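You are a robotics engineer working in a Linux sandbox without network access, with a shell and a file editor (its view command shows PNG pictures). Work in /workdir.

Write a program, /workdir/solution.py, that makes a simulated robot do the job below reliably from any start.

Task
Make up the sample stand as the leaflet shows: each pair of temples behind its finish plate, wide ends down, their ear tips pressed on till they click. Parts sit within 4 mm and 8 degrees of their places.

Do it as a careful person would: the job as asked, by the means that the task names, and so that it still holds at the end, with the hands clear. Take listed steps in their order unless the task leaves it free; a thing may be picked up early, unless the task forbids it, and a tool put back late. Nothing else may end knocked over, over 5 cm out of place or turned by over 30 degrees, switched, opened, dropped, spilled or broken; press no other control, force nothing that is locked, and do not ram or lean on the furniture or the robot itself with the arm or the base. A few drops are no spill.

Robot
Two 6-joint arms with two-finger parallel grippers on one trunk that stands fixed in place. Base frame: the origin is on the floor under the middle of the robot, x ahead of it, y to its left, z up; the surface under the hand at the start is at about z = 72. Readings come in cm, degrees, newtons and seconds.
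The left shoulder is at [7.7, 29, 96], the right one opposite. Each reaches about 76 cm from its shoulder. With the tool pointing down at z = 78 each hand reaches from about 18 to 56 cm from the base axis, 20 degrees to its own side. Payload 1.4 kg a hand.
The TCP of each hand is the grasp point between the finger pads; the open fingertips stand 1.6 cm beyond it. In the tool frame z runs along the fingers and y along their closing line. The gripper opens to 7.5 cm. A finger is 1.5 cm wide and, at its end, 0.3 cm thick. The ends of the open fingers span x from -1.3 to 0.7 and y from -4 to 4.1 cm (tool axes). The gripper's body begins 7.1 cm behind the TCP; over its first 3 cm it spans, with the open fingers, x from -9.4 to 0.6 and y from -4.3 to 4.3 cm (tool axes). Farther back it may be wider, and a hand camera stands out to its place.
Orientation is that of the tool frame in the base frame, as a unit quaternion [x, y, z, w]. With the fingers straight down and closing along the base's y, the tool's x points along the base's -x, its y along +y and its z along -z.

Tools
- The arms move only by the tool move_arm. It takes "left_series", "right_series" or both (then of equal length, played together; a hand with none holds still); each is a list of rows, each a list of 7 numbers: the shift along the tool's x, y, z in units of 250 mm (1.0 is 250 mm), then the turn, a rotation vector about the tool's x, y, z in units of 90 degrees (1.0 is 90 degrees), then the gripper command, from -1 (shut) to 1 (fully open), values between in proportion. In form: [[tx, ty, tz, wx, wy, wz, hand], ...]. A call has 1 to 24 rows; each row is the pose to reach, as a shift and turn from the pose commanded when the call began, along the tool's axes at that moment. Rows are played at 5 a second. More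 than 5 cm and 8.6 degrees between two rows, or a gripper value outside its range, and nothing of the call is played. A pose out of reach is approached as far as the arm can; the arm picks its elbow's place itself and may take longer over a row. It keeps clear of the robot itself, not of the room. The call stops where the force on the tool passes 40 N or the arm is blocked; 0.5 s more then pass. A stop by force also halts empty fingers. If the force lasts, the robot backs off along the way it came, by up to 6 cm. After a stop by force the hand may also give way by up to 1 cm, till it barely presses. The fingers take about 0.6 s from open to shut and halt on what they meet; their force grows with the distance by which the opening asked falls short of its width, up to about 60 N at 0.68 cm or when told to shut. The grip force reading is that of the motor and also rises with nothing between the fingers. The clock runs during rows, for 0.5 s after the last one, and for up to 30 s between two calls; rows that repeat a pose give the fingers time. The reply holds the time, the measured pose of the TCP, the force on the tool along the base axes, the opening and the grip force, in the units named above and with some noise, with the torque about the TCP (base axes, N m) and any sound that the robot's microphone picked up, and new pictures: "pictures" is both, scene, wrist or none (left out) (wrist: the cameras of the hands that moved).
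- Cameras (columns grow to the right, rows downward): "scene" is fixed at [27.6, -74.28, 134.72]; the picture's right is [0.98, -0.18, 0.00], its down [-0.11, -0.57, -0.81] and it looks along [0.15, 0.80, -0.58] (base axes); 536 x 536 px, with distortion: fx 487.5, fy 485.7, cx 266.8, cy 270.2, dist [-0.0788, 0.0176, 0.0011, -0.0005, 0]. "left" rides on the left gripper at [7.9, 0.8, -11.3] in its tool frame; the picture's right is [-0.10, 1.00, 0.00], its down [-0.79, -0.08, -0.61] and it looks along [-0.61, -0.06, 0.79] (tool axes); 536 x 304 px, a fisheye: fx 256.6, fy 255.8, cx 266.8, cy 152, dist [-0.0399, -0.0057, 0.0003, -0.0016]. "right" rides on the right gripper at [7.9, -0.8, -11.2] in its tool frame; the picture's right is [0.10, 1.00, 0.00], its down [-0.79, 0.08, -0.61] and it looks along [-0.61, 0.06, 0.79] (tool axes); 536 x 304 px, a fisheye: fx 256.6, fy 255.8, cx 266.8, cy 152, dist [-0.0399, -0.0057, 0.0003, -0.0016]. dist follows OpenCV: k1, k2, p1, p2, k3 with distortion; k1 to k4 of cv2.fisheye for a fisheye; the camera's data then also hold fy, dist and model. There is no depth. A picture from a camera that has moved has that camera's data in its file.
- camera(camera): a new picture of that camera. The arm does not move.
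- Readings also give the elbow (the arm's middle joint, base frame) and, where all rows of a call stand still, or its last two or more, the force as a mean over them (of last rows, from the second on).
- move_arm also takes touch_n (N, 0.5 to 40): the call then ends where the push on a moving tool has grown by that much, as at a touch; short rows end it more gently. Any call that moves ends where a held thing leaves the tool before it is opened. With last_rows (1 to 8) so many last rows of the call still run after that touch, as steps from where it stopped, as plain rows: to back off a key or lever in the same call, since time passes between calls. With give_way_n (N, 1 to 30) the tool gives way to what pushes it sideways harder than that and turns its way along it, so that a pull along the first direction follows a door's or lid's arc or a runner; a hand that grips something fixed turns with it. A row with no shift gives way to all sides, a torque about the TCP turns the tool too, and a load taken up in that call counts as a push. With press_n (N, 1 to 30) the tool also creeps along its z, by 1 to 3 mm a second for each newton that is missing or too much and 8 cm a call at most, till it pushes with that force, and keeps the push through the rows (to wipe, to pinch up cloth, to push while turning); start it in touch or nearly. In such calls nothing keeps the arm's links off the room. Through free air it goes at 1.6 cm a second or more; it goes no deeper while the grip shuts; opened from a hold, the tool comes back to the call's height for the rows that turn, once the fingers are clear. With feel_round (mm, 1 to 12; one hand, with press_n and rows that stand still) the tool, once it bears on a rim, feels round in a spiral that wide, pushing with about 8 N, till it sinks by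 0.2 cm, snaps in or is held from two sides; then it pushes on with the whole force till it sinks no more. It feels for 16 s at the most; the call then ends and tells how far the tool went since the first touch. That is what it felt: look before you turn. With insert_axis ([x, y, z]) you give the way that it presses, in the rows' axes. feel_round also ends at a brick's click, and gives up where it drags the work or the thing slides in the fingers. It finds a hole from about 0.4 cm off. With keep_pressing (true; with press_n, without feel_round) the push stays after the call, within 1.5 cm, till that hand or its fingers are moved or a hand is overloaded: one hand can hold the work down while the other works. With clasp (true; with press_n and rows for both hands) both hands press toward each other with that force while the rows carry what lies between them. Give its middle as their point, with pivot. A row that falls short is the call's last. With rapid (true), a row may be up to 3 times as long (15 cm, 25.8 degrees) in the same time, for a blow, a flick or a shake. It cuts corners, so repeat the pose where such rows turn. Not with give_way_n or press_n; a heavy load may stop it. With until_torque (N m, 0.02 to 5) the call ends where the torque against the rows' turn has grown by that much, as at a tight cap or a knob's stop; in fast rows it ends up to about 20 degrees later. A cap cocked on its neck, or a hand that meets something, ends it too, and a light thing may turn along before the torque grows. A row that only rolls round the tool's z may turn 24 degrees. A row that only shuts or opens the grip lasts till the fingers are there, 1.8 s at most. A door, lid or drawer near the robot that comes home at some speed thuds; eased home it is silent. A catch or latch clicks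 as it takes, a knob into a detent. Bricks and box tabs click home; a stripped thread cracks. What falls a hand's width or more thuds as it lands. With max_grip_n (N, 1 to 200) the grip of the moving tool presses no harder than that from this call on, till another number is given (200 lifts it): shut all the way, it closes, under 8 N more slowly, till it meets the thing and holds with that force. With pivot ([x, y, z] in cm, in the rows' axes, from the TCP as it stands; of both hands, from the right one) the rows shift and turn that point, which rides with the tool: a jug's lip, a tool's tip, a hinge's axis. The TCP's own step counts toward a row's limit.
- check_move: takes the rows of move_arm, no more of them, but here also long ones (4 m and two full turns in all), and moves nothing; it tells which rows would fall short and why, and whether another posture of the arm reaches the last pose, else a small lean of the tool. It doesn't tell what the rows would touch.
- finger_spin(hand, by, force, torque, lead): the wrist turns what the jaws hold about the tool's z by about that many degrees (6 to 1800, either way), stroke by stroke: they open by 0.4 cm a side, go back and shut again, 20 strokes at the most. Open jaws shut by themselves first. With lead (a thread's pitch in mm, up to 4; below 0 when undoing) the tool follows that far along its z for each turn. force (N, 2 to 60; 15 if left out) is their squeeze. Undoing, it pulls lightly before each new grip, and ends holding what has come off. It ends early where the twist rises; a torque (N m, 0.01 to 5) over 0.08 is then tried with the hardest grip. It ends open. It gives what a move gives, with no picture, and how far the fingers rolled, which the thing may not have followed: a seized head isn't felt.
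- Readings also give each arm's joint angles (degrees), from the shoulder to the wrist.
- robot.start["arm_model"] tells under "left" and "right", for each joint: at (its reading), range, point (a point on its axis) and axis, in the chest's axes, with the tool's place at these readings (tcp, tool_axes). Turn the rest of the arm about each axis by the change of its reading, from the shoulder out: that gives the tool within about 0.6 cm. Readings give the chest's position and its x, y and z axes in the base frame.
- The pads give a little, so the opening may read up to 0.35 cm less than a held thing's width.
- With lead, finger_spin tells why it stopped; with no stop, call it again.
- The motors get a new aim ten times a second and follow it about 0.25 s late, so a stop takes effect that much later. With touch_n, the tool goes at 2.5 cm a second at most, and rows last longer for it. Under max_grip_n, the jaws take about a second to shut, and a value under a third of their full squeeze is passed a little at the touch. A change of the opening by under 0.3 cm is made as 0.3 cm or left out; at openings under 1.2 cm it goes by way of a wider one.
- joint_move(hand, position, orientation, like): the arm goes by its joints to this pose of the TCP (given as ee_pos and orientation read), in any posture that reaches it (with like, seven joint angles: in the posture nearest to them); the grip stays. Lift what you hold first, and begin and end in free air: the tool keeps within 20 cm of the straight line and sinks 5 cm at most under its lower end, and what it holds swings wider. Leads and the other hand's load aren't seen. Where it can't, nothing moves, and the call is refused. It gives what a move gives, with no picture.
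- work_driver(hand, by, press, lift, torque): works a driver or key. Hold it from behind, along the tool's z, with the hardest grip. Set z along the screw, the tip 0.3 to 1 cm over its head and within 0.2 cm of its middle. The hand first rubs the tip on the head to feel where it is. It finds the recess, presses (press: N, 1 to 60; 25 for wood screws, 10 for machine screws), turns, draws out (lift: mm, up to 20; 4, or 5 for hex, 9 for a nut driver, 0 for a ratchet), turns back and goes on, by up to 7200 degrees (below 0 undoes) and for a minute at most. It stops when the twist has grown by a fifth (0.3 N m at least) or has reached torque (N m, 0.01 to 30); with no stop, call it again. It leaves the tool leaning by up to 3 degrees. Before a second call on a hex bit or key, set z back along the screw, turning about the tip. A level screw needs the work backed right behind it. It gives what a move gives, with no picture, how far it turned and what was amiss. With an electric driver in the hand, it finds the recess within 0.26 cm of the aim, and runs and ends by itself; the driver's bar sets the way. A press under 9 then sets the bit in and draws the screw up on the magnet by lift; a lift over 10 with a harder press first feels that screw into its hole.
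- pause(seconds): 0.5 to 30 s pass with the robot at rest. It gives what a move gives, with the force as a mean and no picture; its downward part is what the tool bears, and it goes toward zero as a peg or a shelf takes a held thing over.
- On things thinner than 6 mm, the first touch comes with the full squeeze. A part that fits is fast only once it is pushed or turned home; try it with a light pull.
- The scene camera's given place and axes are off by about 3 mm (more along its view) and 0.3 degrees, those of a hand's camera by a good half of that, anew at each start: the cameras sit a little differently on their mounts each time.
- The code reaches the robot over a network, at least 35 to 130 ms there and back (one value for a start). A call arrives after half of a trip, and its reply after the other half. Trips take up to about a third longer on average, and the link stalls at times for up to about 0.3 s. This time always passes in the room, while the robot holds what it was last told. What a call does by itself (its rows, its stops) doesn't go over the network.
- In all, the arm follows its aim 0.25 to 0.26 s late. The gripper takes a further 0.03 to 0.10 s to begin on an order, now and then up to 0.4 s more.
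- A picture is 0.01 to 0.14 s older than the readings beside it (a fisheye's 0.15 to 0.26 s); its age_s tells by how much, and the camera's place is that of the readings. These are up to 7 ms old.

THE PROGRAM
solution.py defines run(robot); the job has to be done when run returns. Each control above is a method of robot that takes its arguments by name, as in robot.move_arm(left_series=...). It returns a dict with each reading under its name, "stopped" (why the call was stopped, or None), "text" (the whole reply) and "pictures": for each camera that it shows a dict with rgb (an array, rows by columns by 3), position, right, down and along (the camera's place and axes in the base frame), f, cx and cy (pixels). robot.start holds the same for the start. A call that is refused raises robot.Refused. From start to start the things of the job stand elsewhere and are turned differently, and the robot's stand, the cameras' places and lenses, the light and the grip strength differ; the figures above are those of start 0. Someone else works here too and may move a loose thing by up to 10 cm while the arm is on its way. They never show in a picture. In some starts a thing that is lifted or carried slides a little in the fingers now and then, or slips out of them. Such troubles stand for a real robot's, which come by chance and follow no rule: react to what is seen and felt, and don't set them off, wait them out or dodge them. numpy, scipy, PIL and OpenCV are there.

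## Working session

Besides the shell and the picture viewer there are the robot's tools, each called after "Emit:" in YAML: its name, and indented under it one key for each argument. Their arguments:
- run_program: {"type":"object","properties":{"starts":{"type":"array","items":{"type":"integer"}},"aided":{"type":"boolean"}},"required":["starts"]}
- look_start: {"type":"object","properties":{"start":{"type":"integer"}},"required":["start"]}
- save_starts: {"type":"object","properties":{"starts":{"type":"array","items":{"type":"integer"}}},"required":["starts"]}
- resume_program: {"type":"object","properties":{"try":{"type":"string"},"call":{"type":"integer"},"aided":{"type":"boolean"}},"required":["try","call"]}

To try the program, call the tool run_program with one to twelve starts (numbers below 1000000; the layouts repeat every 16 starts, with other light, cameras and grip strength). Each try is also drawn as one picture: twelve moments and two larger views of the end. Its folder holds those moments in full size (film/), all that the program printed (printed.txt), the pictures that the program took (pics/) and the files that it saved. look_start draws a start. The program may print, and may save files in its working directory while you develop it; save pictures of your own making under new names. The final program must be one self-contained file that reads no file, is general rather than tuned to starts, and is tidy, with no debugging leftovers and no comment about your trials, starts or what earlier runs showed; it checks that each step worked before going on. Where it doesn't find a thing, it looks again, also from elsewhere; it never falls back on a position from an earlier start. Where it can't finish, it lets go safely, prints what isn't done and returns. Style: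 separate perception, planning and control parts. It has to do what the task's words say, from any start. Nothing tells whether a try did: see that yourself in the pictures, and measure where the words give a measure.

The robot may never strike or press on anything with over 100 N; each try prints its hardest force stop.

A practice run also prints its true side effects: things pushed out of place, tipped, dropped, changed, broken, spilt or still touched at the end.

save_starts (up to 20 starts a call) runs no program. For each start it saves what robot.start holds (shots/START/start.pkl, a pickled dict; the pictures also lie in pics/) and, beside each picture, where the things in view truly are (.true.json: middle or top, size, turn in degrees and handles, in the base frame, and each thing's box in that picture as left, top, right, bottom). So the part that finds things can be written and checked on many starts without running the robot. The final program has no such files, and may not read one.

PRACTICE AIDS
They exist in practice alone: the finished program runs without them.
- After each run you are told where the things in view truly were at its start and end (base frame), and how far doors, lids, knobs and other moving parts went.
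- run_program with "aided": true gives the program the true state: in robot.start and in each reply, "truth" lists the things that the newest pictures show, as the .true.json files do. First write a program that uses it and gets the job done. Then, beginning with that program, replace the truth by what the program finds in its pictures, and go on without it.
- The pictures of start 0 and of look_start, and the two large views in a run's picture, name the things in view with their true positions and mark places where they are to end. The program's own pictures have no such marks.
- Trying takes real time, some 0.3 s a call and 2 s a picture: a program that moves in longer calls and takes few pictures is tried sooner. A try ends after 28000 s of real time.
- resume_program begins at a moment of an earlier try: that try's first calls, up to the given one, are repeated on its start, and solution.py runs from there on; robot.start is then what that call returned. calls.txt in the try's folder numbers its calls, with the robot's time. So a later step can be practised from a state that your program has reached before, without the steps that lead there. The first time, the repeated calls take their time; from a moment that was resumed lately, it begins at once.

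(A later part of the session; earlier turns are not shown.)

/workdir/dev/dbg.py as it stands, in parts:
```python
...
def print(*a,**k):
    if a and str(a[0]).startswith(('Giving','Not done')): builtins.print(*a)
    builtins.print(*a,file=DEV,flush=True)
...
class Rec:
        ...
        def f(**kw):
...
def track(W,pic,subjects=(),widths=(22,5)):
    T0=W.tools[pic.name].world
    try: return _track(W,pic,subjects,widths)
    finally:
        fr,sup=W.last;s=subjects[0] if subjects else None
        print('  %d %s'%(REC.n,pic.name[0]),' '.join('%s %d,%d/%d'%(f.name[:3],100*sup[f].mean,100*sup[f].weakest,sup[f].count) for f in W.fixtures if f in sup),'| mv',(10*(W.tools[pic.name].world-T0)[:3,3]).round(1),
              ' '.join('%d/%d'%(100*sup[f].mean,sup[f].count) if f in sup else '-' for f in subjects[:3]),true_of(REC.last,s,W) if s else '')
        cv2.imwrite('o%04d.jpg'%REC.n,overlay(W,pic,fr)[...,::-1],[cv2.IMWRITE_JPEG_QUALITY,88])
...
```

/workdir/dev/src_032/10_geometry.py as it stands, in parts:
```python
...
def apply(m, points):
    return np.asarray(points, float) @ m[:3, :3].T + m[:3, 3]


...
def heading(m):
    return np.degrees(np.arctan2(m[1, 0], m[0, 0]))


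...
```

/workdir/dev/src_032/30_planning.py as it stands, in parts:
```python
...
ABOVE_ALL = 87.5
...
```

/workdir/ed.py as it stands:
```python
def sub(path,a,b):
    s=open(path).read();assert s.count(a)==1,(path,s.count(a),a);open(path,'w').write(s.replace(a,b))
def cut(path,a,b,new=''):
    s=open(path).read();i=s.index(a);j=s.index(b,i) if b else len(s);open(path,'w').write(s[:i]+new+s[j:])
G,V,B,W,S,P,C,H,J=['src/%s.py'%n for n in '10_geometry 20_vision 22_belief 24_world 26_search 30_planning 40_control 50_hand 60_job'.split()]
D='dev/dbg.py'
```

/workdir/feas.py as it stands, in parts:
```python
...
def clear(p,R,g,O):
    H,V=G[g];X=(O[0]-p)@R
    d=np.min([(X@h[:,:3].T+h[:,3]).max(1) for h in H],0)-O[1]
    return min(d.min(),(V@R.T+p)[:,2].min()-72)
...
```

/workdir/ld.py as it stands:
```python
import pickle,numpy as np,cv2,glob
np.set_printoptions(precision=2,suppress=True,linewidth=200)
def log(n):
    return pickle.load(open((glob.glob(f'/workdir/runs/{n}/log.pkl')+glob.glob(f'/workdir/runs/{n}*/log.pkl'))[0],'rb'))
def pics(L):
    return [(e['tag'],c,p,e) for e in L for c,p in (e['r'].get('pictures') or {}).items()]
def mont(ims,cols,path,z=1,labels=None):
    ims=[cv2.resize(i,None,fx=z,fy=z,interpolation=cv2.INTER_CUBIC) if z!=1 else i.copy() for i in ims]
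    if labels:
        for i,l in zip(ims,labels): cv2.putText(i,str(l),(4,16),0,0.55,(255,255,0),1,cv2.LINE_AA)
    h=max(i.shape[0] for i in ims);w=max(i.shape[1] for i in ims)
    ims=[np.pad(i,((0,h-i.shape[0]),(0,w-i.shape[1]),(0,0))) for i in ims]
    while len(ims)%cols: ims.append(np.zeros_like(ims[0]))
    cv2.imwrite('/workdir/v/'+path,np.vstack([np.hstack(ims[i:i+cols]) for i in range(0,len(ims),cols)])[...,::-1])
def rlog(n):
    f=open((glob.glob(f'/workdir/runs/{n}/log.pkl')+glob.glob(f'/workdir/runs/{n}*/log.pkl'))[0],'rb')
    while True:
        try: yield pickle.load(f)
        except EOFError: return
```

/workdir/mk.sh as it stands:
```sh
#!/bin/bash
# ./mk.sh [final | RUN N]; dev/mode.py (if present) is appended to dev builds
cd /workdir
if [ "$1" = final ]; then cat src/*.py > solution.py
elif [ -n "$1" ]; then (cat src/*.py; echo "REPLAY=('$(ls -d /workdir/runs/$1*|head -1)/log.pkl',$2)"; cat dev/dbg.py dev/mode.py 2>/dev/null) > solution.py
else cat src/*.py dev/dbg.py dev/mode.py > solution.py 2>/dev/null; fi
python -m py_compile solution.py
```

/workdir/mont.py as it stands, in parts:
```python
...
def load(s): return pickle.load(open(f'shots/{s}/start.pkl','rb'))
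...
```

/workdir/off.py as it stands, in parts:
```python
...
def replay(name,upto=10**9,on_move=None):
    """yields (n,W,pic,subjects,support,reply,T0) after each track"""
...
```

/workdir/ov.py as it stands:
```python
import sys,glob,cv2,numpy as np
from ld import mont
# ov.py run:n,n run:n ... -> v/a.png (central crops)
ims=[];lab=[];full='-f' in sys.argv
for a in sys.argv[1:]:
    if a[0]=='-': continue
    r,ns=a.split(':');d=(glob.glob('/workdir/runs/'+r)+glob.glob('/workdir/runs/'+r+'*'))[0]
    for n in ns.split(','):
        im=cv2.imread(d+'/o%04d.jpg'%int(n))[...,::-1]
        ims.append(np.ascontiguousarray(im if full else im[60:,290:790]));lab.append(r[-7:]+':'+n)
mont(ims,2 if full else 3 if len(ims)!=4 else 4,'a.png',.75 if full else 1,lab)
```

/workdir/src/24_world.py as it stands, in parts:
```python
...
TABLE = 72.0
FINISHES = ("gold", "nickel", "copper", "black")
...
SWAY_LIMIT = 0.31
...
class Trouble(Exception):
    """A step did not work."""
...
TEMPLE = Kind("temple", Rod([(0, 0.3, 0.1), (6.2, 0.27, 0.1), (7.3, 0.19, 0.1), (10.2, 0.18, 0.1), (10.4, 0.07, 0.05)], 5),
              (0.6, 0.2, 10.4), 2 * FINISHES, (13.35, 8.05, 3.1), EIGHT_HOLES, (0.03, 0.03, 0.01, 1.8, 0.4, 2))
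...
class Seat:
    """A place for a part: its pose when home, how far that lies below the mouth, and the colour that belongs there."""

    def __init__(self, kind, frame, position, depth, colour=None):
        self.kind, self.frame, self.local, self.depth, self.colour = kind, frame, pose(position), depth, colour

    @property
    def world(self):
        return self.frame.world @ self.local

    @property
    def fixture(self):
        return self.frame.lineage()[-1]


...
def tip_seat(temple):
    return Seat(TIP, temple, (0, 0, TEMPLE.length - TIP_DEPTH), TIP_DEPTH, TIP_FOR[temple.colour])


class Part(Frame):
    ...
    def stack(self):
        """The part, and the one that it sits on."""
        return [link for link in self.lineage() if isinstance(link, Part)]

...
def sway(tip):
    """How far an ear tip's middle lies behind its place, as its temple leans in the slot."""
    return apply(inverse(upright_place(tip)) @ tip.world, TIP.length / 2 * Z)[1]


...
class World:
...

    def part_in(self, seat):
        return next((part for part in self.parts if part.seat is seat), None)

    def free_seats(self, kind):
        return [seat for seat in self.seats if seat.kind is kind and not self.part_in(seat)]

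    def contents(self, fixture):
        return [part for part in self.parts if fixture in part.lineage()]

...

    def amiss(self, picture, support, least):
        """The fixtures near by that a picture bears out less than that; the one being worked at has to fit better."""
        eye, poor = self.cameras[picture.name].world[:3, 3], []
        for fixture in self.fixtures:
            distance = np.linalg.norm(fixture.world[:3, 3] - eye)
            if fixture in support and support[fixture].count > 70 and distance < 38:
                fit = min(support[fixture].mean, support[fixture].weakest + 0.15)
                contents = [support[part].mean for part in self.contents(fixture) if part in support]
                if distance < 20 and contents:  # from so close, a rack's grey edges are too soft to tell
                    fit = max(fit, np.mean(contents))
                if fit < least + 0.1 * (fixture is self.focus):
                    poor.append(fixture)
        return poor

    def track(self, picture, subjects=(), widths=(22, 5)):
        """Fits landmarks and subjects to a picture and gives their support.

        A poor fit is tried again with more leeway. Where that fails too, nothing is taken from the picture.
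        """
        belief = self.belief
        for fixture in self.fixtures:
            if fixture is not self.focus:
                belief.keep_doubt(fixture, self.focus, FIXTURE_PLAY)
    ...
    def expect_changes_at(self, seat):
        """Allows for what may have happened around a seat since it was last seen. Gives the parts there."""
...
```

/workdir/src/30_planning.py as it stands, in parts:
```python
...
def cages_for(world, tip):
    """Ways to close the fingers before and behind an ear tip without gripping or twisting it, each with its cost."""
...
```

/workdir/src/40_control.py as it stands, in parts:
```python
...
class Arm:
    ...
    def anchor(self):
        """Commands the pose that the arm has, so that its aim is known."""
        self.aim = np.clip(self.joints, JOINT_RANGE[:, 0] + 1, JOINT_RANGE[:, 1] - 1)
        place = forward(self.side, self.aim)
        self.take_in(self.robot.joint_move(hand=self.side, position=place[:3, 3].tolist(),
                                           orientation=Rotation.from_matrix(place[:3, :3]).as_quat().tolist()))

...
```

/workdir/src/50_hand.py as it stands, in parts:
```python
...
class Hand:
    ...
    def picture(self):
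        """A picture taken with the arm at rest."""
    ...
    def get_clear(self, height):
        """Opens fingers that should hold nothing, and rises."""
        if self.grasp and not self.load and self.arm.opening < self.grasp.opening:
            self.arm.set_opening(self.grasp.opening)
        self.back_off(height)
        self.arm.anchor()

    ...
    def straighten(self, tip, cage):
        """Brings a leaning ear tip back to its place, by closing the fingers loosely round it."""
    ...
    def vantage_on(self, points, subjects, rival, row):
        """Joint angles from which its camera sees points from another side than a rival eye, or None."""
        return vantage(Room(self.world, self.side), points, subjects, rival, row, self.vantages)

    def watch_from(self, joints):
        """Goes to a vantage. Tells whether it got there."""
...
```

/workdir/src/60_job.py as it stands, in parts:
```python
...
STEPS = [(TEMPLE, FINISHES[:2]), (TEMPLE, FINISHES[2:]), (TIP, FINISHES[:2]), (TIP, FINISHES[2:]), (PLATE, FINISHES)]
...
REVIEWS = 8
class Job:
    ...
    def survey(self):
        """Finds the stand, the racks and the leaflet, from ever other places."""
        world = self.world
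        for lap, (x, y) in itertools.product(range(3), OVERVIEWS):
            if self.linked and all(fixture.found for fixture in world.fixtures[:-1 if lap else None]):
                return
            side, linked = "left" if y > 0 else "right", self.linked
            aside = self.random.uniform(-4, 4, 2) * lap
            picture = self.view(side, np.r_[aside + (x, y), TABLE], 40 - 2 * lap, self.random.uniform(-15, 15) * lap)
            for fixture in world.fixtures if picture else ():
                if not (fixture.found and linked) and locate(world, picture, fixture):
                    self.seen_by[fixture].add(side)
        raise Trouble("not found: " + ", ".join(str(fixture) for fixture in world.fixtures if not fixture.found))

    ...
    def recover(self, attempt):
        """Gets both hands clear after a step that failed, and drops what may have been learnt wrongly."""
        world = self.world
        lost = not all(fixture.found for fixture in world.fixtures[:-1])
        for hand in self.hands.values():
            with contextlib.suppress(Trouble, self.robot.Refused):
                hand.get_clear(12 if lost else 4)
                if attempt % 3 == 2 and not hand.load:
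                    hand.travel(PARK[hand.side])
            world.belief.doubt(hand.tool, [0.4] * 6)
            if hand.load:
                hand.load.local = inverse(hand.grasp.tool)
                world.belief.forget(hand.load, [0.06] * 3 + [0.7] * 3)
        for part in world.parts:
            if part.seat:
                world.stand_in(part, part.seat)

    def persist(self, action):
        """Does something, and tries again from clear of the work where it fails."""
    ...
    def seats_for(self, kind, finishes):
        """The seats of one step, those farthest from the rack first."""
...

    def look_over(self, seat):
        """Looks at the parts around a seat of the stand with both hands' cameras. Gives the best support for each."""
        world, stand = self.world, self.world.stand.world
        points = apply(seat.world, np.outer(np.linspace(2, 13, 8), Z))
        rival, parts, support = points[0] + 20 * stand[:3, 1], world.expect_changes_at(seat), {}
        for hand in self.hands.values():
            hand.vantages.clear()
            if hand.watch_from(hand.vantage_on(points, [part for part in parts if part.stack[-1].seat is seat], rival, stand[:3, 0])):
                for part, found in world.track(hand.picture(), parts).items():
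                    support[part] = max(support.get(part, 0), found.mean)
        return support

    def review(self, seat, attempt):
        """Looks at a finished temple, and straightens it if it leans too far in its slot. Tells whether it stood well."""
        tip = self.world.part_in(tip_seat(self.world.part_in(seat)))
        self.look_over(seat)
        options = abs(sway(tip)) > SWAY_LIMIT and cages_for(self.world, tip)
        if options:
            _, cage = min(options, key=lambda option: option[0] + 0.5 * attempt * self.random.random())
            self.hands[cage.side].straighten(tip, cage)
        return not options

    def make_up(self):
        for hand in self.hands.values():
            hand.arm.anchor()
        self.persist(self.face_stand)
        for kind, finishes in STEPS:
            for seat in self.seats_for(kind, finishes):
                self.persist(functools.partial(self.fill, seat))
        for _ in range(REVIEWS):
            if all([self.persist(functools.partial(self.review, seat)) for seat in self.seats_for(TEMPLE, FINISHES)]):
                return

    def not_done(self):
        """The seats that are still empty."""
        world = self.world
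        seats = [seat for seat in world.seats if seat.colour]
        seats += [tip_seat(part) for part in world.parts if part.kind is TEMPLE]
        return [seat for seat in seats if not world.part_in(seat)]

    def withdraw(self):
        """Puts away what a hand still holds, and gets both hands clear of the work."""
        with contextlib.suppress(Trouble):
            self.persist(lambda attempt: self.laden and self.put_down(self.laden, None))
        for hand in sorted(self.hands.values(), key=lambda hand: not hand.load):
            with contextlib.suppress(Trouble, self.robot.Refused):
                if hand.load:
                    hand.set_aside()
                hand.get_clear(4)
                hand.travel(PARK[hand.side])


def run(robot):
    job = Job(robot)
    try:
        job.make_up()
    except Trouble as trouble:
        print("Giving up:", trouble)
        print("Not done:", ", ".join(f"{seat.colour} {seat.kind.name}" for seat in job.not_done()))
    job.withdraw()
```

```bash
cd /workdir && cat src/30_planning.py
```

```text
# ======================================================================================
# Planning
# ======================================================================================

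ARM_MARGIN = 5
ABOVE_ALL = 87.5
GRASP_DEPTHS = {TEMPLE: (2.6, 4.2, 5.2), TIP: (2.2,), PLATE: (1.15,)}
FINGER_END = np.array([-0.55, 0, 1.6])
STOPOVER_COST = 4
RESTING_SWAY = 0.21
ELBOW_BENDS = np.array([75, 44])  # a straighter arm makes small moves less well, and then runs out of reach
TRUNK = Solid(corners((-20, -46, 0), (16.5, 46, 85.3)))
PARK = {side: np.array([-45, 18, 83, 78, 90, 0.0]) for side in SIDES}


def link_spheres(world, side, joints):
    """The links from the elbow to the wrist, as centres and radii."""
    tool = world.tools[side]
    points = apply(tool.parent.world, chain(side, joints + tool.offsets)[1])
    centres = np.vstack([np.linspace(points[2], points[3], 7), points[4]])
    return np.column_stack([centres, np.full(len(centres), 4.2)])


class Room:
    """The obstacles for one arm; with alone, the other arm is taken to be out of the way."""

    def __init__(self, world, side, without=(), alone=False):
        self.world, self.side = world, side
        self.floor = TABLE if all(fixture.found for fixture in (world.stand, *world.racks.values())) else ABOVE_ALL
        things = [(frame.shape, frame.world) for frame in world.things
                  if frame not in without and frame.parent is not world.tools[side]]
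        self.points = np.vstack([np.column_stack([apply(place, shape.spheres[:, :3]), shape.spheres[:, 3]])
                                 for shape, place in things] + [np.zeros((0, 4))])
        self.solids = [(solid, inverse(place)) for shape, place in things for solid in shape.solids]
        if not alone:
            other = world.tools[OTHER[side]]
            hand = apply(other.world, np.vstack([solid.filling for solid in gripper_solids(other.opening)]))
            spheres = np.vstack([link_spheres(world, other.side, other.joints), np.pad(hand, ((0, 0), (0, 1)))])
            self.points = np.vstack([self.points, spheres + (0, 0, 0, ARM_MARGIN)])
            self.solids += [(solid, inverse(other.world)) for solid in gripper_solids(other.opening)]

    def hand_clearance(self, place, opening, limit=2.5):
        """The gap between the gripper and anything else, up to a limit."""
        local = apply(inverse(place), self.points[:, :3])
        gap = limit
        for solid in gripper_solids(opening):
            reach = gap + self.points[:, 3:]
            near = ((local > solid.points.min(0) - reach) & (local < solid.points.max(0) + reach)).all(1)
            body = apply(place, solid.filling)
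            gap = min(gap, body[:, 2].min() - self.floor, TRUNK.distance(body).min(),
                      np.min(solid.distance(local[near]) - self.points[near, 3], initial=limit))
        return gap

    def load_clearance(self, shape, place):
        points = apply(place, shape.spheres[:, :3])
        gaps = [solid.distance(apply(back, points)) for solid, back in self.solids] + [points[:, 2] - self.floor]
        return (np.min(gaps, 0) - shape.spheres[:, 3]).min()

    def clearance(self, joints, opening, load=None):
        place = self.world.tool_at(self.side, joints)
        links = link_spheres(self.world, self.side, joints)
        gaps = cdist(links[:, :3], self.points[:, :3]) - links[:, 3:] - self.points[:, 3]
        gap = min(self.hand_clearance(place, opening), np.min(gaps, initial=np.inf), (links[:, 2] - links[:, 3]).min() - self.floor)
        if load:
            gap = min(gap, self.load_clearance(load.shape, place @ load.local))
        return gap


class Grasp:
    """How a hand holds a part: the tool's pose in the part's frame, and the opening on the way to it.

    The depth is how far the fingers' ends lie below the part's top.
    """

    def __init__(self, kind, side, yaw, pitch, depth, roll=0):
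        self.side, self.yaw, self.pitch, self.depth = side, yaw, pitch, depth
        by_edges = yaw % 180 == 90
        rotation = about(2, yaw) @ about(0, roll) @ about(1, -pitch) @ POINTING_DOWN
        self.tool = pose(-rotation @ PAD, rotation)
        finger_end = apply(self.tool, [(0.6, 0, 1.6), FINGER_END, (-1.5, 0, 0.7)])[:, 2].min()
        self.tool = raised(self.tool, kind.length - depth - finger_end)
        self.span = kind.width if by_edges else kind.thickness
        if kind is TEMPLE and by_edges:
            self.span = 2 * np.interp(kind.length - depth, *kind.shape.sections.T[:2])
        self.opening = self.span + (0.8 if kind is PLATE and by_edges else 1.3)
        sight = apply(inverse(self.tool), -0.5 * Z) - CAMERA_MOUNT[side][:3, 3]
        out_of_view = max(9 - np.degrees(np.arctan2(-sight[0], sight[2])), 0)
        self.cost = (((pitch - 15) / 40) ** 2 + 0.15 * (GRASP_DEPTHS[kind][-1] - depth) + 0.4 * out_of_view
                     + 0.8 * (kind is not PLATE and not by_edges))

    def __str__(self):
        return f"{self.side} hand, yaw {self.yaw}, pitch {self.pitch}, depth {self.depth}"


@functools.cache
def grasps_of(kind):
    return [Grasp(kind, *choice) for choice in itertools.product(SIDES, (0, 90, 180, 270), range(-40, 76, 4), GRASP_DEPTHS[kind])]


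def stance_cost(room, place, grasp, strictness=1):
    """How awkward it is to come down to this pose of the tool and work there; inf if it can't be done."""
    rise = max(grasp.depth + 1.2, 4)
    joints = [room.world.joints_to(room.side, raised(place, height)) for height in (0, rise)]
    spare = min(joint_room(q) for q in joints)
    if spare < 3.5 * strictness:
        return np.inf
    gap = 2.5
    for height, opening in itertools.product(np.linspace(0, rise, 4), (grasp.opening, grasp.span)):
        gap = room.hand_clearance(raised(place, height), opening, gap)
        if gap <= 0.15 * strictness:
            return np.inf
    straightness = np.maximum(ELBOW_BENDS - min(q[2] for q in joints), 0) / (28, 8)
    return 6 / spare + 0.6 / gap + straightness @ straightness


class Transfers:
    """What it costs to take one part from seat to seat, with each grasp of its kind."""

    def __init__(self, world, part):
        self.world, self.part, self.grasps = world, part, grasps_of(part.kind)
        self.rooms = {side: Room(world, side, [part], alone=True) for side in SIDES}
        self.stance = functools.cache(self.stance)

    def stance(self, seat, turned, grasp):
        place = self.part.world if seat is self.part.seat else seat.world
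        return stance_cost(self.rooms[grasp.side], place @ self.part.kind.facings[turned] @ grasp.tool, grasp)

    def between(self, origin, seat):
        """Grasps that work at both seats, each with its cost."""
        options = [(grasp.cost + self.stance(origin, 0, grasp)
                    + min(self.stance(seat, turned, grasp) for turned in range(len(self.part.kind.facings))), grasp)
                   for grasp in self.grasps if self.stance(origin, 0, grasp) < np.inf]
        return [option for option in options if option[0] < np.inf]

    def stopovers(self, seat):
        """Free seats in which the part could be gripped anew, each with the cost of going on to the seat."""
        return [(other, STOPOVER_COST + min(cost for cost, _ in options)) for other in self.world.free_seats(seat.kind)
                if other is not seat for options in [self.between(other, seat)] if options]


def picks_for(world, seat):
    """Ways to fetch a part for a seat, best first: cost, part and grasp."""
    tables = [Transfers(world, part) for part in world.parts
              if part.kind is seat.kind and part.seat and part.colour == seat.colour != part.seat.colour]
    picks = [(cost, table.part, grasp) for table in tables for cost, grasp in table.between(table.part.seat, seat)]
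    if min((pick[0] for pick in picks), default=np.inf) > STOPOVER_COST + 4:
        picks += [(cost + onward, table.part, grasp) for table in tables for other, onward in table.stopovers(seat)
                  for cost, grasp in table.between(table.part.seat, other)]
    return sorted(picks, key=lambda pick: pick[0])


def resting_place(tip):
    """Where to bring an ear tip that leans too far: just past upright, so that its temple rests on the slot's other rim."""
    return upright_place(tip) @ pose(-np.sign(sway(tip)) * RESTING_SWAY * Y)


def cages_for(world, tip):
    """Ways to close the fingers before and behind an ear tip without gripping or twisting it, each with its cost."""
    rooms = {side: Room(world, side, tip.stack, alone=True) for side in SIDES}
    head, options = TIP.shape.points[TIP.shape.points[:, 2] > 4], []
    for side, yaw, skew, roll, pitch in itertools.product(SIDES, (0, 180), (0, -4, 4), range(-35, 36, 7), range(-36, 67, 6)):
        cage = Grasp(TIP, side, yaw + skew, pitch, 1.6, roll)
        across = apply(inverse(cage.tool), head)[:, 1]
        cage.tool = cage.tool @ pose((across.min() + across.max()) / 2 * Y)
        cage.span, cage.opening = np.ptp(across) + 0.12, np.ptp(across) + 2.4
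        cost = cage.cost + (skew / 5) ** 2 + (roll / 12) ** 2
        options.append((cost + stance_cost(rooms[side], resting_place(tip) @ cage.tool, cage), cage))
    return [option for option in options if option[0] < np.inf]


def destination(world, part, grasp, seat):
    """Where and facing which way to put a held part: in its seat, else where it can be gripped anew; or None.

    With no seat given, any free one will do, best in the rack.
    """
    room = Room(world, grasp.side, alone=True)

    def best(options):
        ways = [(onward + stance_cost(room, other.world @ facing @ inverse(part.local), grasp, 0.5), other, facing)
                for other, onward in options for facing in part.kind.facings]
        return min((way for way in ways if way[0] < np.inf), key=lambda way: way[0], default=None)

    if seat:
        way = best([(seat, 0)]) or best(Transfers(world, part).stopovers(seat))
    else:
        way = best([(other, STOPOVER_COST * (other.fixture is world.stand)) for other in world.free_seats(part.kind)])
    return way and way[1:]


def spot_on_table(room, part):
    """Joint angles at which a held part stands on a free spot of the table, or None."""
    for x, y, yaw in itertools.product(range(36, 66, 4), range(-36, 37, 4), range(0, 360, 30)):
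        joints = room.world.joints_to(room.side, pose((x, y, TABLE + 0.5), about(2, yaw)) @ inverse(part.local))
        if joint_room(joints) > 5 and room.clearance(joints, 3) > 1 and room.clearance(joints, 3, part) > 0:
            return joints
    return None


def plates_reachable(world):
    """Whether each plate could be brought to its slot once all the temples and ear tips stand behind it."""
    before = world.belief.snapshot()
    for finish in FINISHES:
        seats, temples, tips = ([thing for thing in things if thing.kind is kind and thing.colour == colour]
                                for things, kind, colour in ((world.seats, TEMPLE, finish), (world.parts, TEMPLE, finish),
                                                             (world.parts, TIP, TIP_FOR[finish])))
        for seat, temple, tip in zip(seats, temples, tips):
            world.stand_in(temple, seat)
            world.stand_in(tip, tip_seat(temple))
    reachable = all(picks_for(world, seat) for seat in world.free_seats(PLATE) if seat.colour)
    world.belief.restore(before)
    return reachable


def stand_grip(world, path):
    """The hand, and its pose on the upper tier, that can best slide the empty stand through poses; or None."""
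    options = []
    for side, yaw, pitch, x in itertools.product(SIDES, (0, 180), (0, 12, 24), (0, -4, 4)):
        rotation = about(2, yaw) @ about(1, -pitch) @ POINTING_DOWN
        grip = pose((x, ROW, LOWER_TIER + 0.2) - rotation @ FINGER_END, rotation)
        places = [place @ grip for place in path] + [raised(place @ grip, 4) for place in (path[0], path[-1])]
        spare = min(joint_room(world.joints_to(side, place)) for place in places)
        room = Room(world, side, [world.stand], alone=True)
        if spare > 5 and all(room.hand_clearance(place, 7.5) > 1 for place in places):
            options.append((min(spare, 20) - pitch / 6 - abs(x), side, grip))
    return max(options, key=lambda option: option[0])[1:] if options else None


def stand_turn(world):
    """How to turn the stand on the spot till its front is within reach: the hand, its grip and the poses; or None."""
    stand = world.stand
    room = Room(world, "left", [stand], alone=True)
    room.floor = 0
    start, facing = stand.local, np.degrees(np.arctan2(-stand.local[0, 3], stand.local[1, 3]))
    wanted = (facing - heading(start) + 180) % 360 - 180
    for angle in sorted(range(-210, 211, 15), key=lambda angle: abs(angle - wanted))[:12]:
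        path = [start @ pose(rotation=about(2, step)) for step in np.linspace(0, angle, 2 + abs(angle) // 6)]
        way = min(room.load_clearance(stand.shape, place) for place in path[1:]) > 0.8 and stand_grip(world, path)
        stand.local = path[-1]
        helps = way and plates_reachable(world)
        stand.local = start
        if helps:
            return *way, path
    return None


def line_to(world, side, start, end, spacing=1.0):
    """Joint angles along a straight move of the tool, or None if it leaves the arm's reach."""
    shift, spin = end[:3, 3] - start[:3, 3], turn_of(end @ inverse(start))
    count = int(np.ceil(max(np.linalg.norm(shift) / spacing, np.linalg.norm(spin) / 5, 1)))
    path = [world.joints_to(side, pose(start[:3, 3] + share * shift, turn(share * spin) @ start[:3, :3]))
            for share in np.arange(1, count + 1) / count]
    return path if min(joint_room(q) for q in path) > 0.5 else None


def route(room, start, goal, opening, load=None):
    """Legs of joint way points from start to goal that keep clear of everything, or None."""
    world, side = room.world, room.side
    ends = [(world.tool_at(side, q)[:3, 3], room.clearance(q, opening, load)) for q in (start, goal)]

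    def wanted(joints):
        point = world.tool_at(side, joints)[:3, 3]
        return min(2.2, *(gap - 0.15 + 0.22 * max(np.linalg.norm(point - end) - 1.5, 0) for end, gap in ends))

    def free(a, b):
        shares = np.linspace(0, 1, 2 + int(np.abs(b - a).max() / 1.5))[1:]
        steps = [a + share * (b - a) for share in shares]
        return all(room.clearance(q, opening, load) >= wanted(q) for q in steps[::6] + steps)

    def rises(joints, gap):
        """Ways up from an end, which draw back toward the shoulder where the arm has to."""
        ways = [[joints]]
        for _ in range(14):
            for retreat, lean in itertools.product((0, 0.5, 1.2), (0, 3)):
                place = raised(world.tool_at(side, ways[-1][-1]), 1.5)
                inward = unit((shoulder(side) - place[:3, 3]) * (1, 1, 0))
                step = world.joints_to(side, pose(place[:3, 3] + retreat * inward, turn(lean * np.cross(Z, inward)) @ place[:3, :3]))
                if joint_room(step) > min(4, joint_room(joints)) and room.clearance(step, opening, load) > min(gap - 0.3, 1.5):
                    ways.append(ways[-1] + [step])
                    break
        return ways[::-2]

    if free(start, goal):
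        return [[goal]]
    pairs = sorted(itertools.product(rises(start, ends[0][1]), rises(goal, ends[1][1])), key=lambda pair: len(pair[0] + pair[1]))
    for up, down in pairs:
        if free(up[-1], down[-1]):
            return [leg for leg in (up[1:], down[-1:], down[-2::-1]) if leg]
    random = np.random.default_rng(0)
    for _ in range(150):
        up, down = pairs[random.integers(len(pairs))]
        middle = (up[-1] + down[-1]) / 2 + random.normal((0, -12, 0, 0, 0, 0), 14)
        if joint_room(middle) > 2 and free(up[-1], middle) and free(middle, down[-1]):
            return [leg for leg in (up[1:], [middle], down[-1:], down[-2::-1]) if leg]
    return None


def viewpoint(room, target, distance, swing=0):
    """Joint angles from which the hand's camera has the target in the clear part of its picture, or None."""
    offset = target - shoulder(room.side)
    for pitch in range(0, 75, 3):
        rotation = about(2, np.degrees(np.arctan2(offset[1], offset[0])) + swing) @ about(1, -pitch) @ POINTING_DOWN
        eye = target - distance * rotation @ about(1, -24) @ Z
        joints = room.world.joints_to(room.side, pose(eye - rotation @ CAMERA_MOUNT[room.side][:3, 3], rotation))
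        if joint_room(joints) > 5 and room.clearance(joints, 7.5) > 2.4:
            return joints
    return None


def vantage(room, points, subjects, rival, row, shunned):
    """Joint angles from which the hand's camera sees points clear of all but the subjects, or None.

    The view should cross the one from the rival eye, so that the two together tell depth, meet the
    row's direction at a slant, so that thin parts show well, and keep away from the shunned eyes.
    """
    world, target = room.world, points.mean(0)
    options = []
    for azimuth, elevation, distance in itertools.product(range(-180, 180, 6), (18, 28, 38, 50), (21, 26, 32, 39)):
        rotation = about(2, azimuth) @ about(1, elevation - 62) @ POINTING_DOWN
        sight = rotation @ about(1, -28) @ Z
        eye = target - distance * sight
        joints = world.joints_to(room.side, pose(eye - rotation @ CAMERA_MOUNT[room.side][:3, 3], rotation))
        if joint_room(joints) > 5 and 38 < joints[2] < 132:
            level = unit(sight * (1, 1, 0))
            crossing = abs(np.cross(level, unit((target - rival) * (1, 1, 0)))[2])
            travel = np.abs(joints - world.tools[room.side].joints).max()
            cost = distance / 25 / np.clip(crossing, 0.01, 0.75) + 5 * (abs(level @ row) - 0.72) ** 2 + elevation / 150 + travel / 250
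            cost += sum(np.exp(-(np.linalg.norm(unit(target - other) - sight) / 0.2) ** 2) for other in shunned)
            options.append((cost, eye, joints))
    screens = [(inverse(place), solids, owner) for owner, place, solids, _ in world.screens(room.side)
               if owner not in subjects and owner is not world.tools[room.side]]

    def hidden(eye):
        beyond = points + 8 * unit(points - eye)
        return sum(np.any([solid.hides(apply(back, eye), apply(back, beyond if slim else points), 0.25 * slim)
                           for solid in solids], 0)
                   for back, solids, owner in screens for slim in [isinstance(owner.shape, Rod)]).astype(bool).mean()

    best, least = None, np.inf
    for cost, eye, joints in sorted(options, key=lambda option: option[0]):
        if cost >= least:
            break
        if room.clearance(joints, 7.5) > 2.4:
            cost += 4 * hidden(eye)
            if cost < least:
                best, least = joints, cost
    return best
```

```bash
cd /workdir && cat > /tmp/e.py <<'E'
from ed import *
cut(W,'    def amiss(self','    def track(self','''    def amiss(self, picture, support, least):
        """The fixtures near by that a picture bears out less than that; the one being worked at has to fit better."""
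        eye, poor = self.cameras[picture.name].world[:3, 3], []
        for fixture in self.fixtures:
            distance = np.linalg.norm(fixture.world[:3, 3] - eye)
            if fixture in support and support[fixture].count > 70 and distance < 38:
                fit = min(support[fixture].mean, support[fixture].weakest + 0.15)
                if fixture.kind and distance < 20:  # from so close, a rack's grey edges are too soft to tell
                    fit = max(fit, np.mean([support[part].mean for part in self.contents(fixture) if part in support] or [1]))
                if fit < least + 0.1 * (fixture is self.focus):
                    poor.append(fixture)
        return poor

''')
sub(W,'''    def part_in(self, seat):''','''    @property
    def missing(self):
        """The fixtures that have to be found before the work can go on."""
        return [fixture for fixture in self.fixtures if not fixture.found and (fixture is self.stand or self.contents(fixture))]

    def part_in(self, seat):''')
sub(W,'if seat.kind is kind and not self.part_in(seat)]','if seat.kind is kind and seat.fixture.found and not self.part_in(seat)]')
sub(P,'TABLE if all(fixture.found for fixture in (world.stand, *world.racks.values())) else ABOVE_ALL','ABOVE_ALL if world.missing else TABLE')
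sub(J,'''            if self.linked and all(fixture.found for fixture in world.fixtures[:-1 if lap else None]):
''','''            if self.linked and not world.missing and (lap or all(fixture.found for fixture in world.fixtures)):
''')
sub(J,'''", ".join(str(fixture) for fixture in world.fixtures if not fixture.found))''','''", ".join(map(str, world.missing)))''')
sub(J,'''        world = self.world
        self.survey()
''','''        world = self.world
        if world.missing or not self.linked:
            self.survey()
''')
sub(J,'''        lost = not all(fixture.found for fixture in world.fixtures[:-1])
''','')
sub(J,'hand.get_clear(12 if lost else 4)','hand.get_clear(12 if world.missing else 4)')
cut(J,'    def look_over(self','    def withdraw(self','''    def look_over(self, seat):
        """Looks at the parts around a seat of the stand with both hands' cameras. Gives the best support for each."""
        world, stand = self.world, self.world.stand.world
        points = apply(seat.world, np.outer(np.linspace(2, 13, 8), Z))
        rival, parts, support = points[0] + 20 * stand[:3, 1], world.expect_changes_at(seat), {}
        for hand in self.hands.values():
            if hand.watch_from(hand.vantage_on(points, [part for part in parts if part.stack[-1].seat is seat], rival, stand[:3, 0])):
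                for part, found in world.track(hand.picture(), parts).items():
                    support[part] = max(support.get(part, 0), found.mean)
        return support

    def review(self, seat, attempt):
        """Looks at a finished temple, and straightens it if it leans too far in its slot. Tells whether it stood well."""
        tip = self.world.part_in(tip_seat(self.world.part_in(seat)))
        for hand in () if attempt else self.hands.values():
            hand.vantages.clear()
        support = self.look_over(seat)
        for part in tip.stack:
            if support.get(part, 1) < 0.1:
                raise Trouble(f"the {part} is not to be seen in the stand")
        if abs(sway(tip)) < SWAY_LIMIT:
            return True
        options = cages_for(self.world, tip)
        if options:
            _, cage = min(options, key=lambda option: option[0] + 0.5 * attempt * self.random.random())
            self.hands[cage.side].straighten(tip, cage)
        return False

    def make_up(self):
        for hand in self.hands.values():
            hand.arm.anchor()
        self.persist(self.face_stand)
        for kind, finishes in STEPS:
            for seat in self.seats_for(kind, finishes):
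                self.persist(functools.partial(self.fill, seat))
        for _ in range(REVIEWS):
            if all([self.persist(functools.partial(self.review, seat)) for seat in self.seats_for(TEMPLE, FINISHES)]):
                return
        raise Trouble("a temple still leans in its slot")

    def not_done(self):
        """What is left of the job, in words."""
        world = self.world
        seats = [seat for seat in world.seats if seat.colour]
        seats += [tip_seat(part) for part in world.parts if part.kind is TEMPLE]
        return [f"{seat.colour} {seat.kind.name}" for seat in seats if not world.part_in(seat)] + ["the final check"]

''')
sub(J,'''", ".join(f"{seat.colour} {seat.kind.name}" for seat in job.not_done()))''','''", ".join(job.not_done()))''')
E
PYTHONPATH=. python /tmp/e.py && ./mk.sh && cat t51.py && timeout 300 python t51.py 032_start95 120 10 2>&1 | tail -30
```

```text
"""fixture errors relative to stand over time: t51.py RUN nmax"""
from off import *
name=sys.argv[1]
S0=None
for n,W,pic,subj,r,last,T0 in replay(name):
    if S0 is None:
        S0=next(rlog(name))['r']['truth']
    if n>int(sys.argv[2]): break
    if not W.racks[PLATE].known: continue
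    st=[t for t in S0 if t['name']=='sample stand'][0];TS=pose(np.array(st['centre'])-1.9*Z,about(2,st['yaw']))
    out=[]
    for k in (PLATE,TIP):
        e=[]
        for p in W.contents(W.racks[k]):
            c=apply(inverse(W.stand.world),apply(p.world,k.length/2*Z))
            T=[apply(inverse(TS),np.array(t['centre']))-c for t in S0 if k.name in t['name'] and p.colour in t['name']]
            if T and min(map(np.linalg.norm,T))<2: e.append(min(T,key=np.linalg.norm))
        out.append((10*np.mean(e,0)).round(1) if e else None)
    x=err(last,subj[0],W) if subj and isinstance(subj[0],Part) else None
    if n%int(sys.argv[3])==0 or n<30 or n>int(sys.argv[2])-20: print(n,pic.name,*out,None if x is None else (10*x@W.stand.world[:3,:3]).round(1))
```

```bash
cd /workdir && head -50 runs/032_start95/dev.txt | cut -c1-170; python - <<'E'
import pickle
R=pickle.load(open('/workdir/dev/te_a_032_start95.pkl','rb'))
print(len(R))
for r in R[:25]: print({k:(v.round(1) if hasattr(v,'round') else v) for k,v in r.items() if k in('n','gone','name','e','sup','foc')})
E
```

```text
[4 6s] locate left stand True [ 64.48  -2.09 -86.41]
[4 6s] locate left temple rack True [ 51.64  28.63 -77.69]
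[4 6s] locate left ear tip rack True [ 46.97 -20.33 -90.45]
[4 6s] locate left plate rack False 
[4 6s] locate left leaflet False 
[9 22s] locate right stand True [ 63.87  -1.1  -91.46]
[9 22s] locate right temple rack False 
[9 22s] locate right ear tip rack False 
[9 22s] locate right plate rack False 
[9 22s] locate right leaflet False 
  11 l sta 29,12/244 tem 74,70/129 ear 67,62/164 | mv [2.3 4.  3.1]  
[11 32s] locate left plate rack False 
[11 32s] locate left leaflet False 
  13 r sta 62,56/236 tem 23,12/185 ear 24,3/178 | mv [ 1.9 -7.2 -6.4]  
[13 37s] locate right plate rack False 
[13 37s] locate right leaflet False 
  15 l sta 50,9/435 tem 74,63/44 ear 61,57/174 | mv [-3.3 -5.1 -5.6]  
[15 43s] locate left plate rack False 
[15 43s] locate left leaflet True [ 79.14  12.13 -69.62]
  17 r sta 59,56/450 tem 10,9/180 ear 38,4/61 | mv [-1.3 -0.5 -1.3]  
[17 49s] locate right plate rack True [  60.42  -25.37 -101.61]
  19 l sta 43,6/428 tem 78,71/155 ear 77,70/59 pla 10,9/115 | mv [-0.4  2.6 -2.2]  
[19 54s] inspected temple rack [ 53.53  29.92 -82.45] nickel copper black gold gold black copper nickel
  21 r sta 60,54/107 tem 29,28/181 ear 30,5/147 pla 76,63/91 | mv [-0.4 -3.1 -0.5]  
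  23 r sta 63,64/84 tem 16,22/53 ear 21,4/176 pla 70,64/88 | mv [-0.8 -0.1 -0.6]  
  27 r sta 56,55/303 tem 11,10/111 ear 29,6/148 pla 68,58/83 | mv [-1.2  2.4 -0.3]  
  29 r sta 53,52/224 tem 18,13/185 ear 29,2/149 pla 75,62/102 | mv [ 1.7 -0.5  0.1]  
  31 r sta 56,56/165 tem 10,10/20 ear 20,4/177 pla 69,64/115 | mv [ 0.1 -0.1  0.3]  
  33 r sta 57,55/340 tem 10,8/165 ear 28,4/150 pla 64,54/88 | mv [-1.3  1.   1. ]  
Trying again: the parts in the ear tip rack can't be made out
  39 l sta 55,57/364 tem 59,55/181 | mv [-2.1 -0.6  4. ]  
[39 85s] locate left ear tip rack True [ 44.71 -18.79 -94.69]
  41 r sta 61,58/128 tem 17,6/181 ear 31,7/147 pla 76,61/95 | mv [ 0.2 -2.5 -1.5]  
  45 r sta 63,66/88 tem 15,21/53 ear 22,7/175 pla 69,63/88 | mv [-0.4 -2.3 -0.1]  
  47 r sta 57,54/304 tem 14,10/111 ear 31,11/148 pla 69,60/81 | mv [-1.   3.1  0.1]  
  49 r sta 56,55/224 tem 10,7/184 ear 30,7/149 pla 77,64/102 | mv [ 0.8 -0.2  0.5]  
  51 r sta 53,54/164 tem 3,3/13 ear 22,5/177 pla 71,65/89 | mv [-0.4 -2.   0.1]  
  53 r sta 58,53/323 tem 8,6/168 ear 31,10/148 pla 69,59/85 | mv [-0.8  1.3  0.7]  
Trying again: the parts in the ear tip rack can't be made out
  59 l sta 52,54/365 tem 60,57/182 | mv [-1.7 -0.4  3. ]  
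[59 116s] locate left ear tip rack True [ 44.53 -18.74 -94.87]
  61 r sta 60,57/135 tem 21,11/181 ear 31,9/147 pla 76,60/94 | mv [ 0.4 -0.5 -1.1]  
  63 r sta 64,66/80 tem 16,22/56 ear 21,4/175 pla 69,61/87 | mv [ 0.3 -2.  -0.8]  
  65 r sta 56,54/302 tem 11,10/112 ear 29,7/148 pla 70,59/81 | mv [-0.9  3.1 -0.4]  
  67 r sta 56,55/223 tem 10,6/185 ear 29,7/149 pla 76,63/102 | mv [-0.3 -1.1  0.2]  
  69 r sta 54,54/167 tem 6,6/13 ear 19,4/177 pla 70,63/89 | mv [ 0.5 -1.1  0.7]  
  71 r sta 59,55/321 tem 10,10/167 ear 28,5/149 pla 68,58/87 | mv [-0.1  1.2  0.9]  
Trying again: the parts in the ear tip rack can't be made out
  77 l sta 53,55/359 tem 59,55/182 | mv [-0.3 -0.   0.8]  
[77 146s] locate left ear tip rack True [ 44.57 -18.65 -94.95]
0
```

```bash
cd /workdir && cat > t62.py <<'E'
"""early supports offline: t62.py RUN nmax"""
from off import *
name=sys.argv[1]
S0=next(rlog(name))['r']['truth']
print([(t['name'],t['centre'][:2],t['yaw']) for t in S0 if 'rack' in t['name'] or 'stand' in t['name']])
for n,W,pic,subj,r,last,T0 in replay(name,int(sys.argv[2])):
    print(n,pic.name[0],' '.join('%s %d,%d/%d'%(f.name[:3],100*r[f].mean,100*r[f].weakest,r[f].count) for f in W.fixtures if f in r) if isinstance(r,dict) else r,'|',' '.join('%s'%np.r_[f.world[:2,3],heading(f.world)].round(1) for f in W.fixtures[:-1] if f.found))
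E
timeout 300 python t62.py 032_start95 45; timeout 300 python t62.py 032_start86 45
```

```text
[('sample stand', [63.7, 2.1], -93.0)]
11 l sta 29,12/245 tem 74,70/129 ear 67,61/164 | [ 64.   -1.5 -91.4] [ 53.3  29.3 -81.5] [ 45.3 -19.5 -93.5]
13 r sta 63,59/237 tem 34,27/185 ear 24,4/176 | [ 63.6  -0.4 -92.9] [ 53.4  30.1 -82.8] [ 44.5 -18.1 -95.4]
15 l sta 50,9/435 tem 73,59/44 ear 62,58/175 | [ 63.6  -0.4 -92.6] [ 53.5  30.6 -82.5] [ 44.5 -18.2 -94.4]
17 r sta 59,56/449 tem 35,28/180 ear 38,18/72 | [ 63.6  -0.8 -93. ] [ 53.2  29.2 -83.2] [ 44.6 -17.8 -95.5]
19 l sta 44,10/424 tem 78,71/155 ear 78,71/58 pla 30,16/120 | [ 63.6  -0.7 -92.9] [ 53.6  29.8 -82.9] [ 44.4 -18.6 -94.9] [  59.5  -25.  -101.4]
21 r sta 62,55/107 tem 31,27/183 ear 31,7/147 pla 76,63/91 | [ 63.7  -0.7 -92.9] [ 53.2  30.2 -83.3] [ 44.7 -18.1 -95.4] [  60.3  -25.  -102. ]
23 r sta 62,64/86 tem 17,23/55 ear 28,16/171 pla 70,64/88 | [ 63.7  -0.6 -92.9] [ 53.2  30.1 -83.3] [ 44.8 -17.6 -95.4] [  60.4  -24.9 -101.8]
27 r sta 56,55/301 tem 43,37/116 ear 31,13/149 pla 70,60/82 | [ 63.7  -0.7 -92.9] [ 53.2  29.4 -83.5] [ 44.7 -17.9 -95.5] [  60.4  -25.1 -101.7]
29 r sta 55,54/224 tem 33,29/182 ear 31,10/150 pla 76,63/102 | [ 63.7  -0.7 -93. ] [ 53.2  29.3 -83.7] [ 44.7 -17.9 -95.5] [  60.3  -25.  -101.8]
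31 r sta 57,57/165 tem 11,11/13 ear 27,15/177 pla 69,64/115 | [ 63.7  -0.7 -93. ] [ 53.3  29.3 -83.9] [ 44.7 -17.4 -95.4] [  60.3  -25.  -101.8]
33 r sta 57,55/338 tem 28,17/172 ear 30,8/154 pla 67,56/87 | [ 63.7  -0.7 -93. ] [ 53.2  29.4 -83.7] [ 44.7 -17.5 -95.5] [  60.3  -25.1 -101.9]
39 l sta 55,57/362 tem 58,53/182 ear 70,68/151 | [ 63.7  -0.7 -93. ] [ 53.8  30.1 -83. ] [ 44.5 -18.4 -95.3] [  60.3  -25.1 -101.9]
41 r sta 61,58/128 tem 30,30/183 ear 31,6/147 pla 76,61/95 | [ 63.7  -0.6 -93. ] [ 53.2  30.2 -83.2] [ 44.6 -18.1 -95.6] [  60.3  -25.  -102.2]
45 r sta 63,65/86 tem 18,24/60 ear 27,17/175 pla 70,63/88 | [ 63.7  -0.7 -93. ] [ 53.2  30.2 -83.4] [ 44.7 -17.6 -95.2] [  60.3  -25.  -102. ]
[('sample stand', [41.4, 1.5], 163.0)]
9 l sta 74,65/470 ear 70,52/150 pla 44,37/161 | [ 41.9   1.7 164. ] [ 38.2 -17.1 -77.2] [ 51.7 -18.1 -89.5]
11 l sta 75,74/394 tem 72,64/149 ear 46,37/139 pla 42,42/177 | [ 41.9   1.6 163.6] [ 49.6  24.4 -93.5] [ 38.  -17.5 -78.4] [ 51.7 -18.6 -89.5]
13 r sta 66,62/265 tem 54,49/125 ear 75,73/149 pla 71,62/89 | [ 41.9   1.6 163.6] [ 49.6  24.4 -93.5] [ 38.2 -17.1 -77.6] [ 51.8 -18.4 -89.4]
15 r sta 63,62/261 tem 57,41/152 ear 91,91/15 pla 72,65/161 | [ 41.9   1.6 163.5] [ 49.5  24.4 -93.6] [ 38.1 -17.2 -77.5] [ 51.8 -18.4 -89.4]
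17 l sta 65,63/275 tem 48,37/100 ear 72,56/79 pla 53,47/81 | [ 41.9   1.6 163.5] [ 49.7  24.5 -93.4] [ 38.1 -17.3 -77.9] [ 51.7 -18.5 -90. ]
20 r sta 73,72/326 tem 43,43/47 ear 70,70/14 pla 67,63/126 | [ 41.9   1.6 163.4] [ 49.6  24.5 -93.8] [ 38.1 -17.3 -77.9] [ 51.8 -18.5 -89.6]
24 l sta 69,67/432 tem 86,84/36 ear 41,38/94 pla 52,63/46 | [ 42.    1.8 163.5] [ 49.8  24.5 -94. ] [ 38.  -17.2 -78.3] [ 51.7 -18.4 -89.9]
27 l sta 72,70/419 tem 86,87/37 ear 40,36/87 pla 57,66/45 | [ 41.9   1.7 163.4] [ 49.8  24.4 -93.9] [ 38.1 -17.1 -78. ] [ 51.7 -18.4 -89.9]
29 l sta 66,64/311 tem 76,78/52 ear 43,50/26 pla 45,45/14 | [ 42.1   1.9 163.3] [ 49.8  24.4 -93.7] [ 38.1 -17.  -77.9] [ 51.7 -18.4 -90.1]
32 l sta 70,68/437 tem 86,86/35 ear 54,50/38 pla 59,36/74 | [ 42.    1.8 162.9] [ 49.8  24.4 -93.7] [ 38.1 -17.1 -78. ] [ 51.7 -18.5 -90.1]
38 r sta 60,56/381 tem 49,46/181 ear 84,84/23 pla 63,49/98 | [ 42.    1.8 162.9] [ 49.8  24.3 -94. ] [ 38.2 -16.8 -78.1] [ 51.9 -18.3 -89.9]
38 l sta 86,81/56 ear 60,52/42 pla 62,62/142 | [ 42.    1.8 163.1] [ 49.8  24.4 -93.9] [ 38.2 -17.2 -79.6] [ 51.7 -18.5 -89.6]
41 r sta 60,56/378 tem 48,46/180 ear 85,85/21 pla 64,48/98 | [ 41.9   1.8 163. ] [ 49.7  24.3 -93.9] [ 38.2 -16.8 -78.3] [ 51.8 -18.2 -89.8]
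41 l sta 87,80/50 ear 58,53/31 pla 59,56/128 | [ 41.9   1.8 163. ] [ 49.7  24.3 -93.9] [ 38.2 -17.1 -79.6] [ 51.7 -18.5 -89.7]
```

```bash
cd /workdir && python - <<'E'
import json,glob
f=glob.glob('/workdir/shots/15/pics/*scene.true.json')[0]
T=json.load(open(f));T=T if isinstance(T,list) else T.get('things',T)
import numpy as np
for k in ('temple','ear tip','plate'):
    P=np.array([t['centre'] for t in T if k in t['name'] and 'rack' not in t['name']]);print(k,len(P),P.mean(0).round(1),[t['yaw'] for t in T if k in t['name']][:2])
print([(t['name'],t['centre']) for t in T if 'stand' in t['name'] or 'rack' in t['name']])
E
python ov.py 032_start95:11,13,15,21 -f
```

```text
temple 8 [53.4 27.3 78.4] [-83.0, -83.0]
ear tip 3 [ 45.  -19.1  76. ] [-95.0, -95.0]
plate 4 [ 60.2 -22.3  74.8] [-102.0, -102.0]
[('sample stand', [63.7, 2.1, 73.9])]
```

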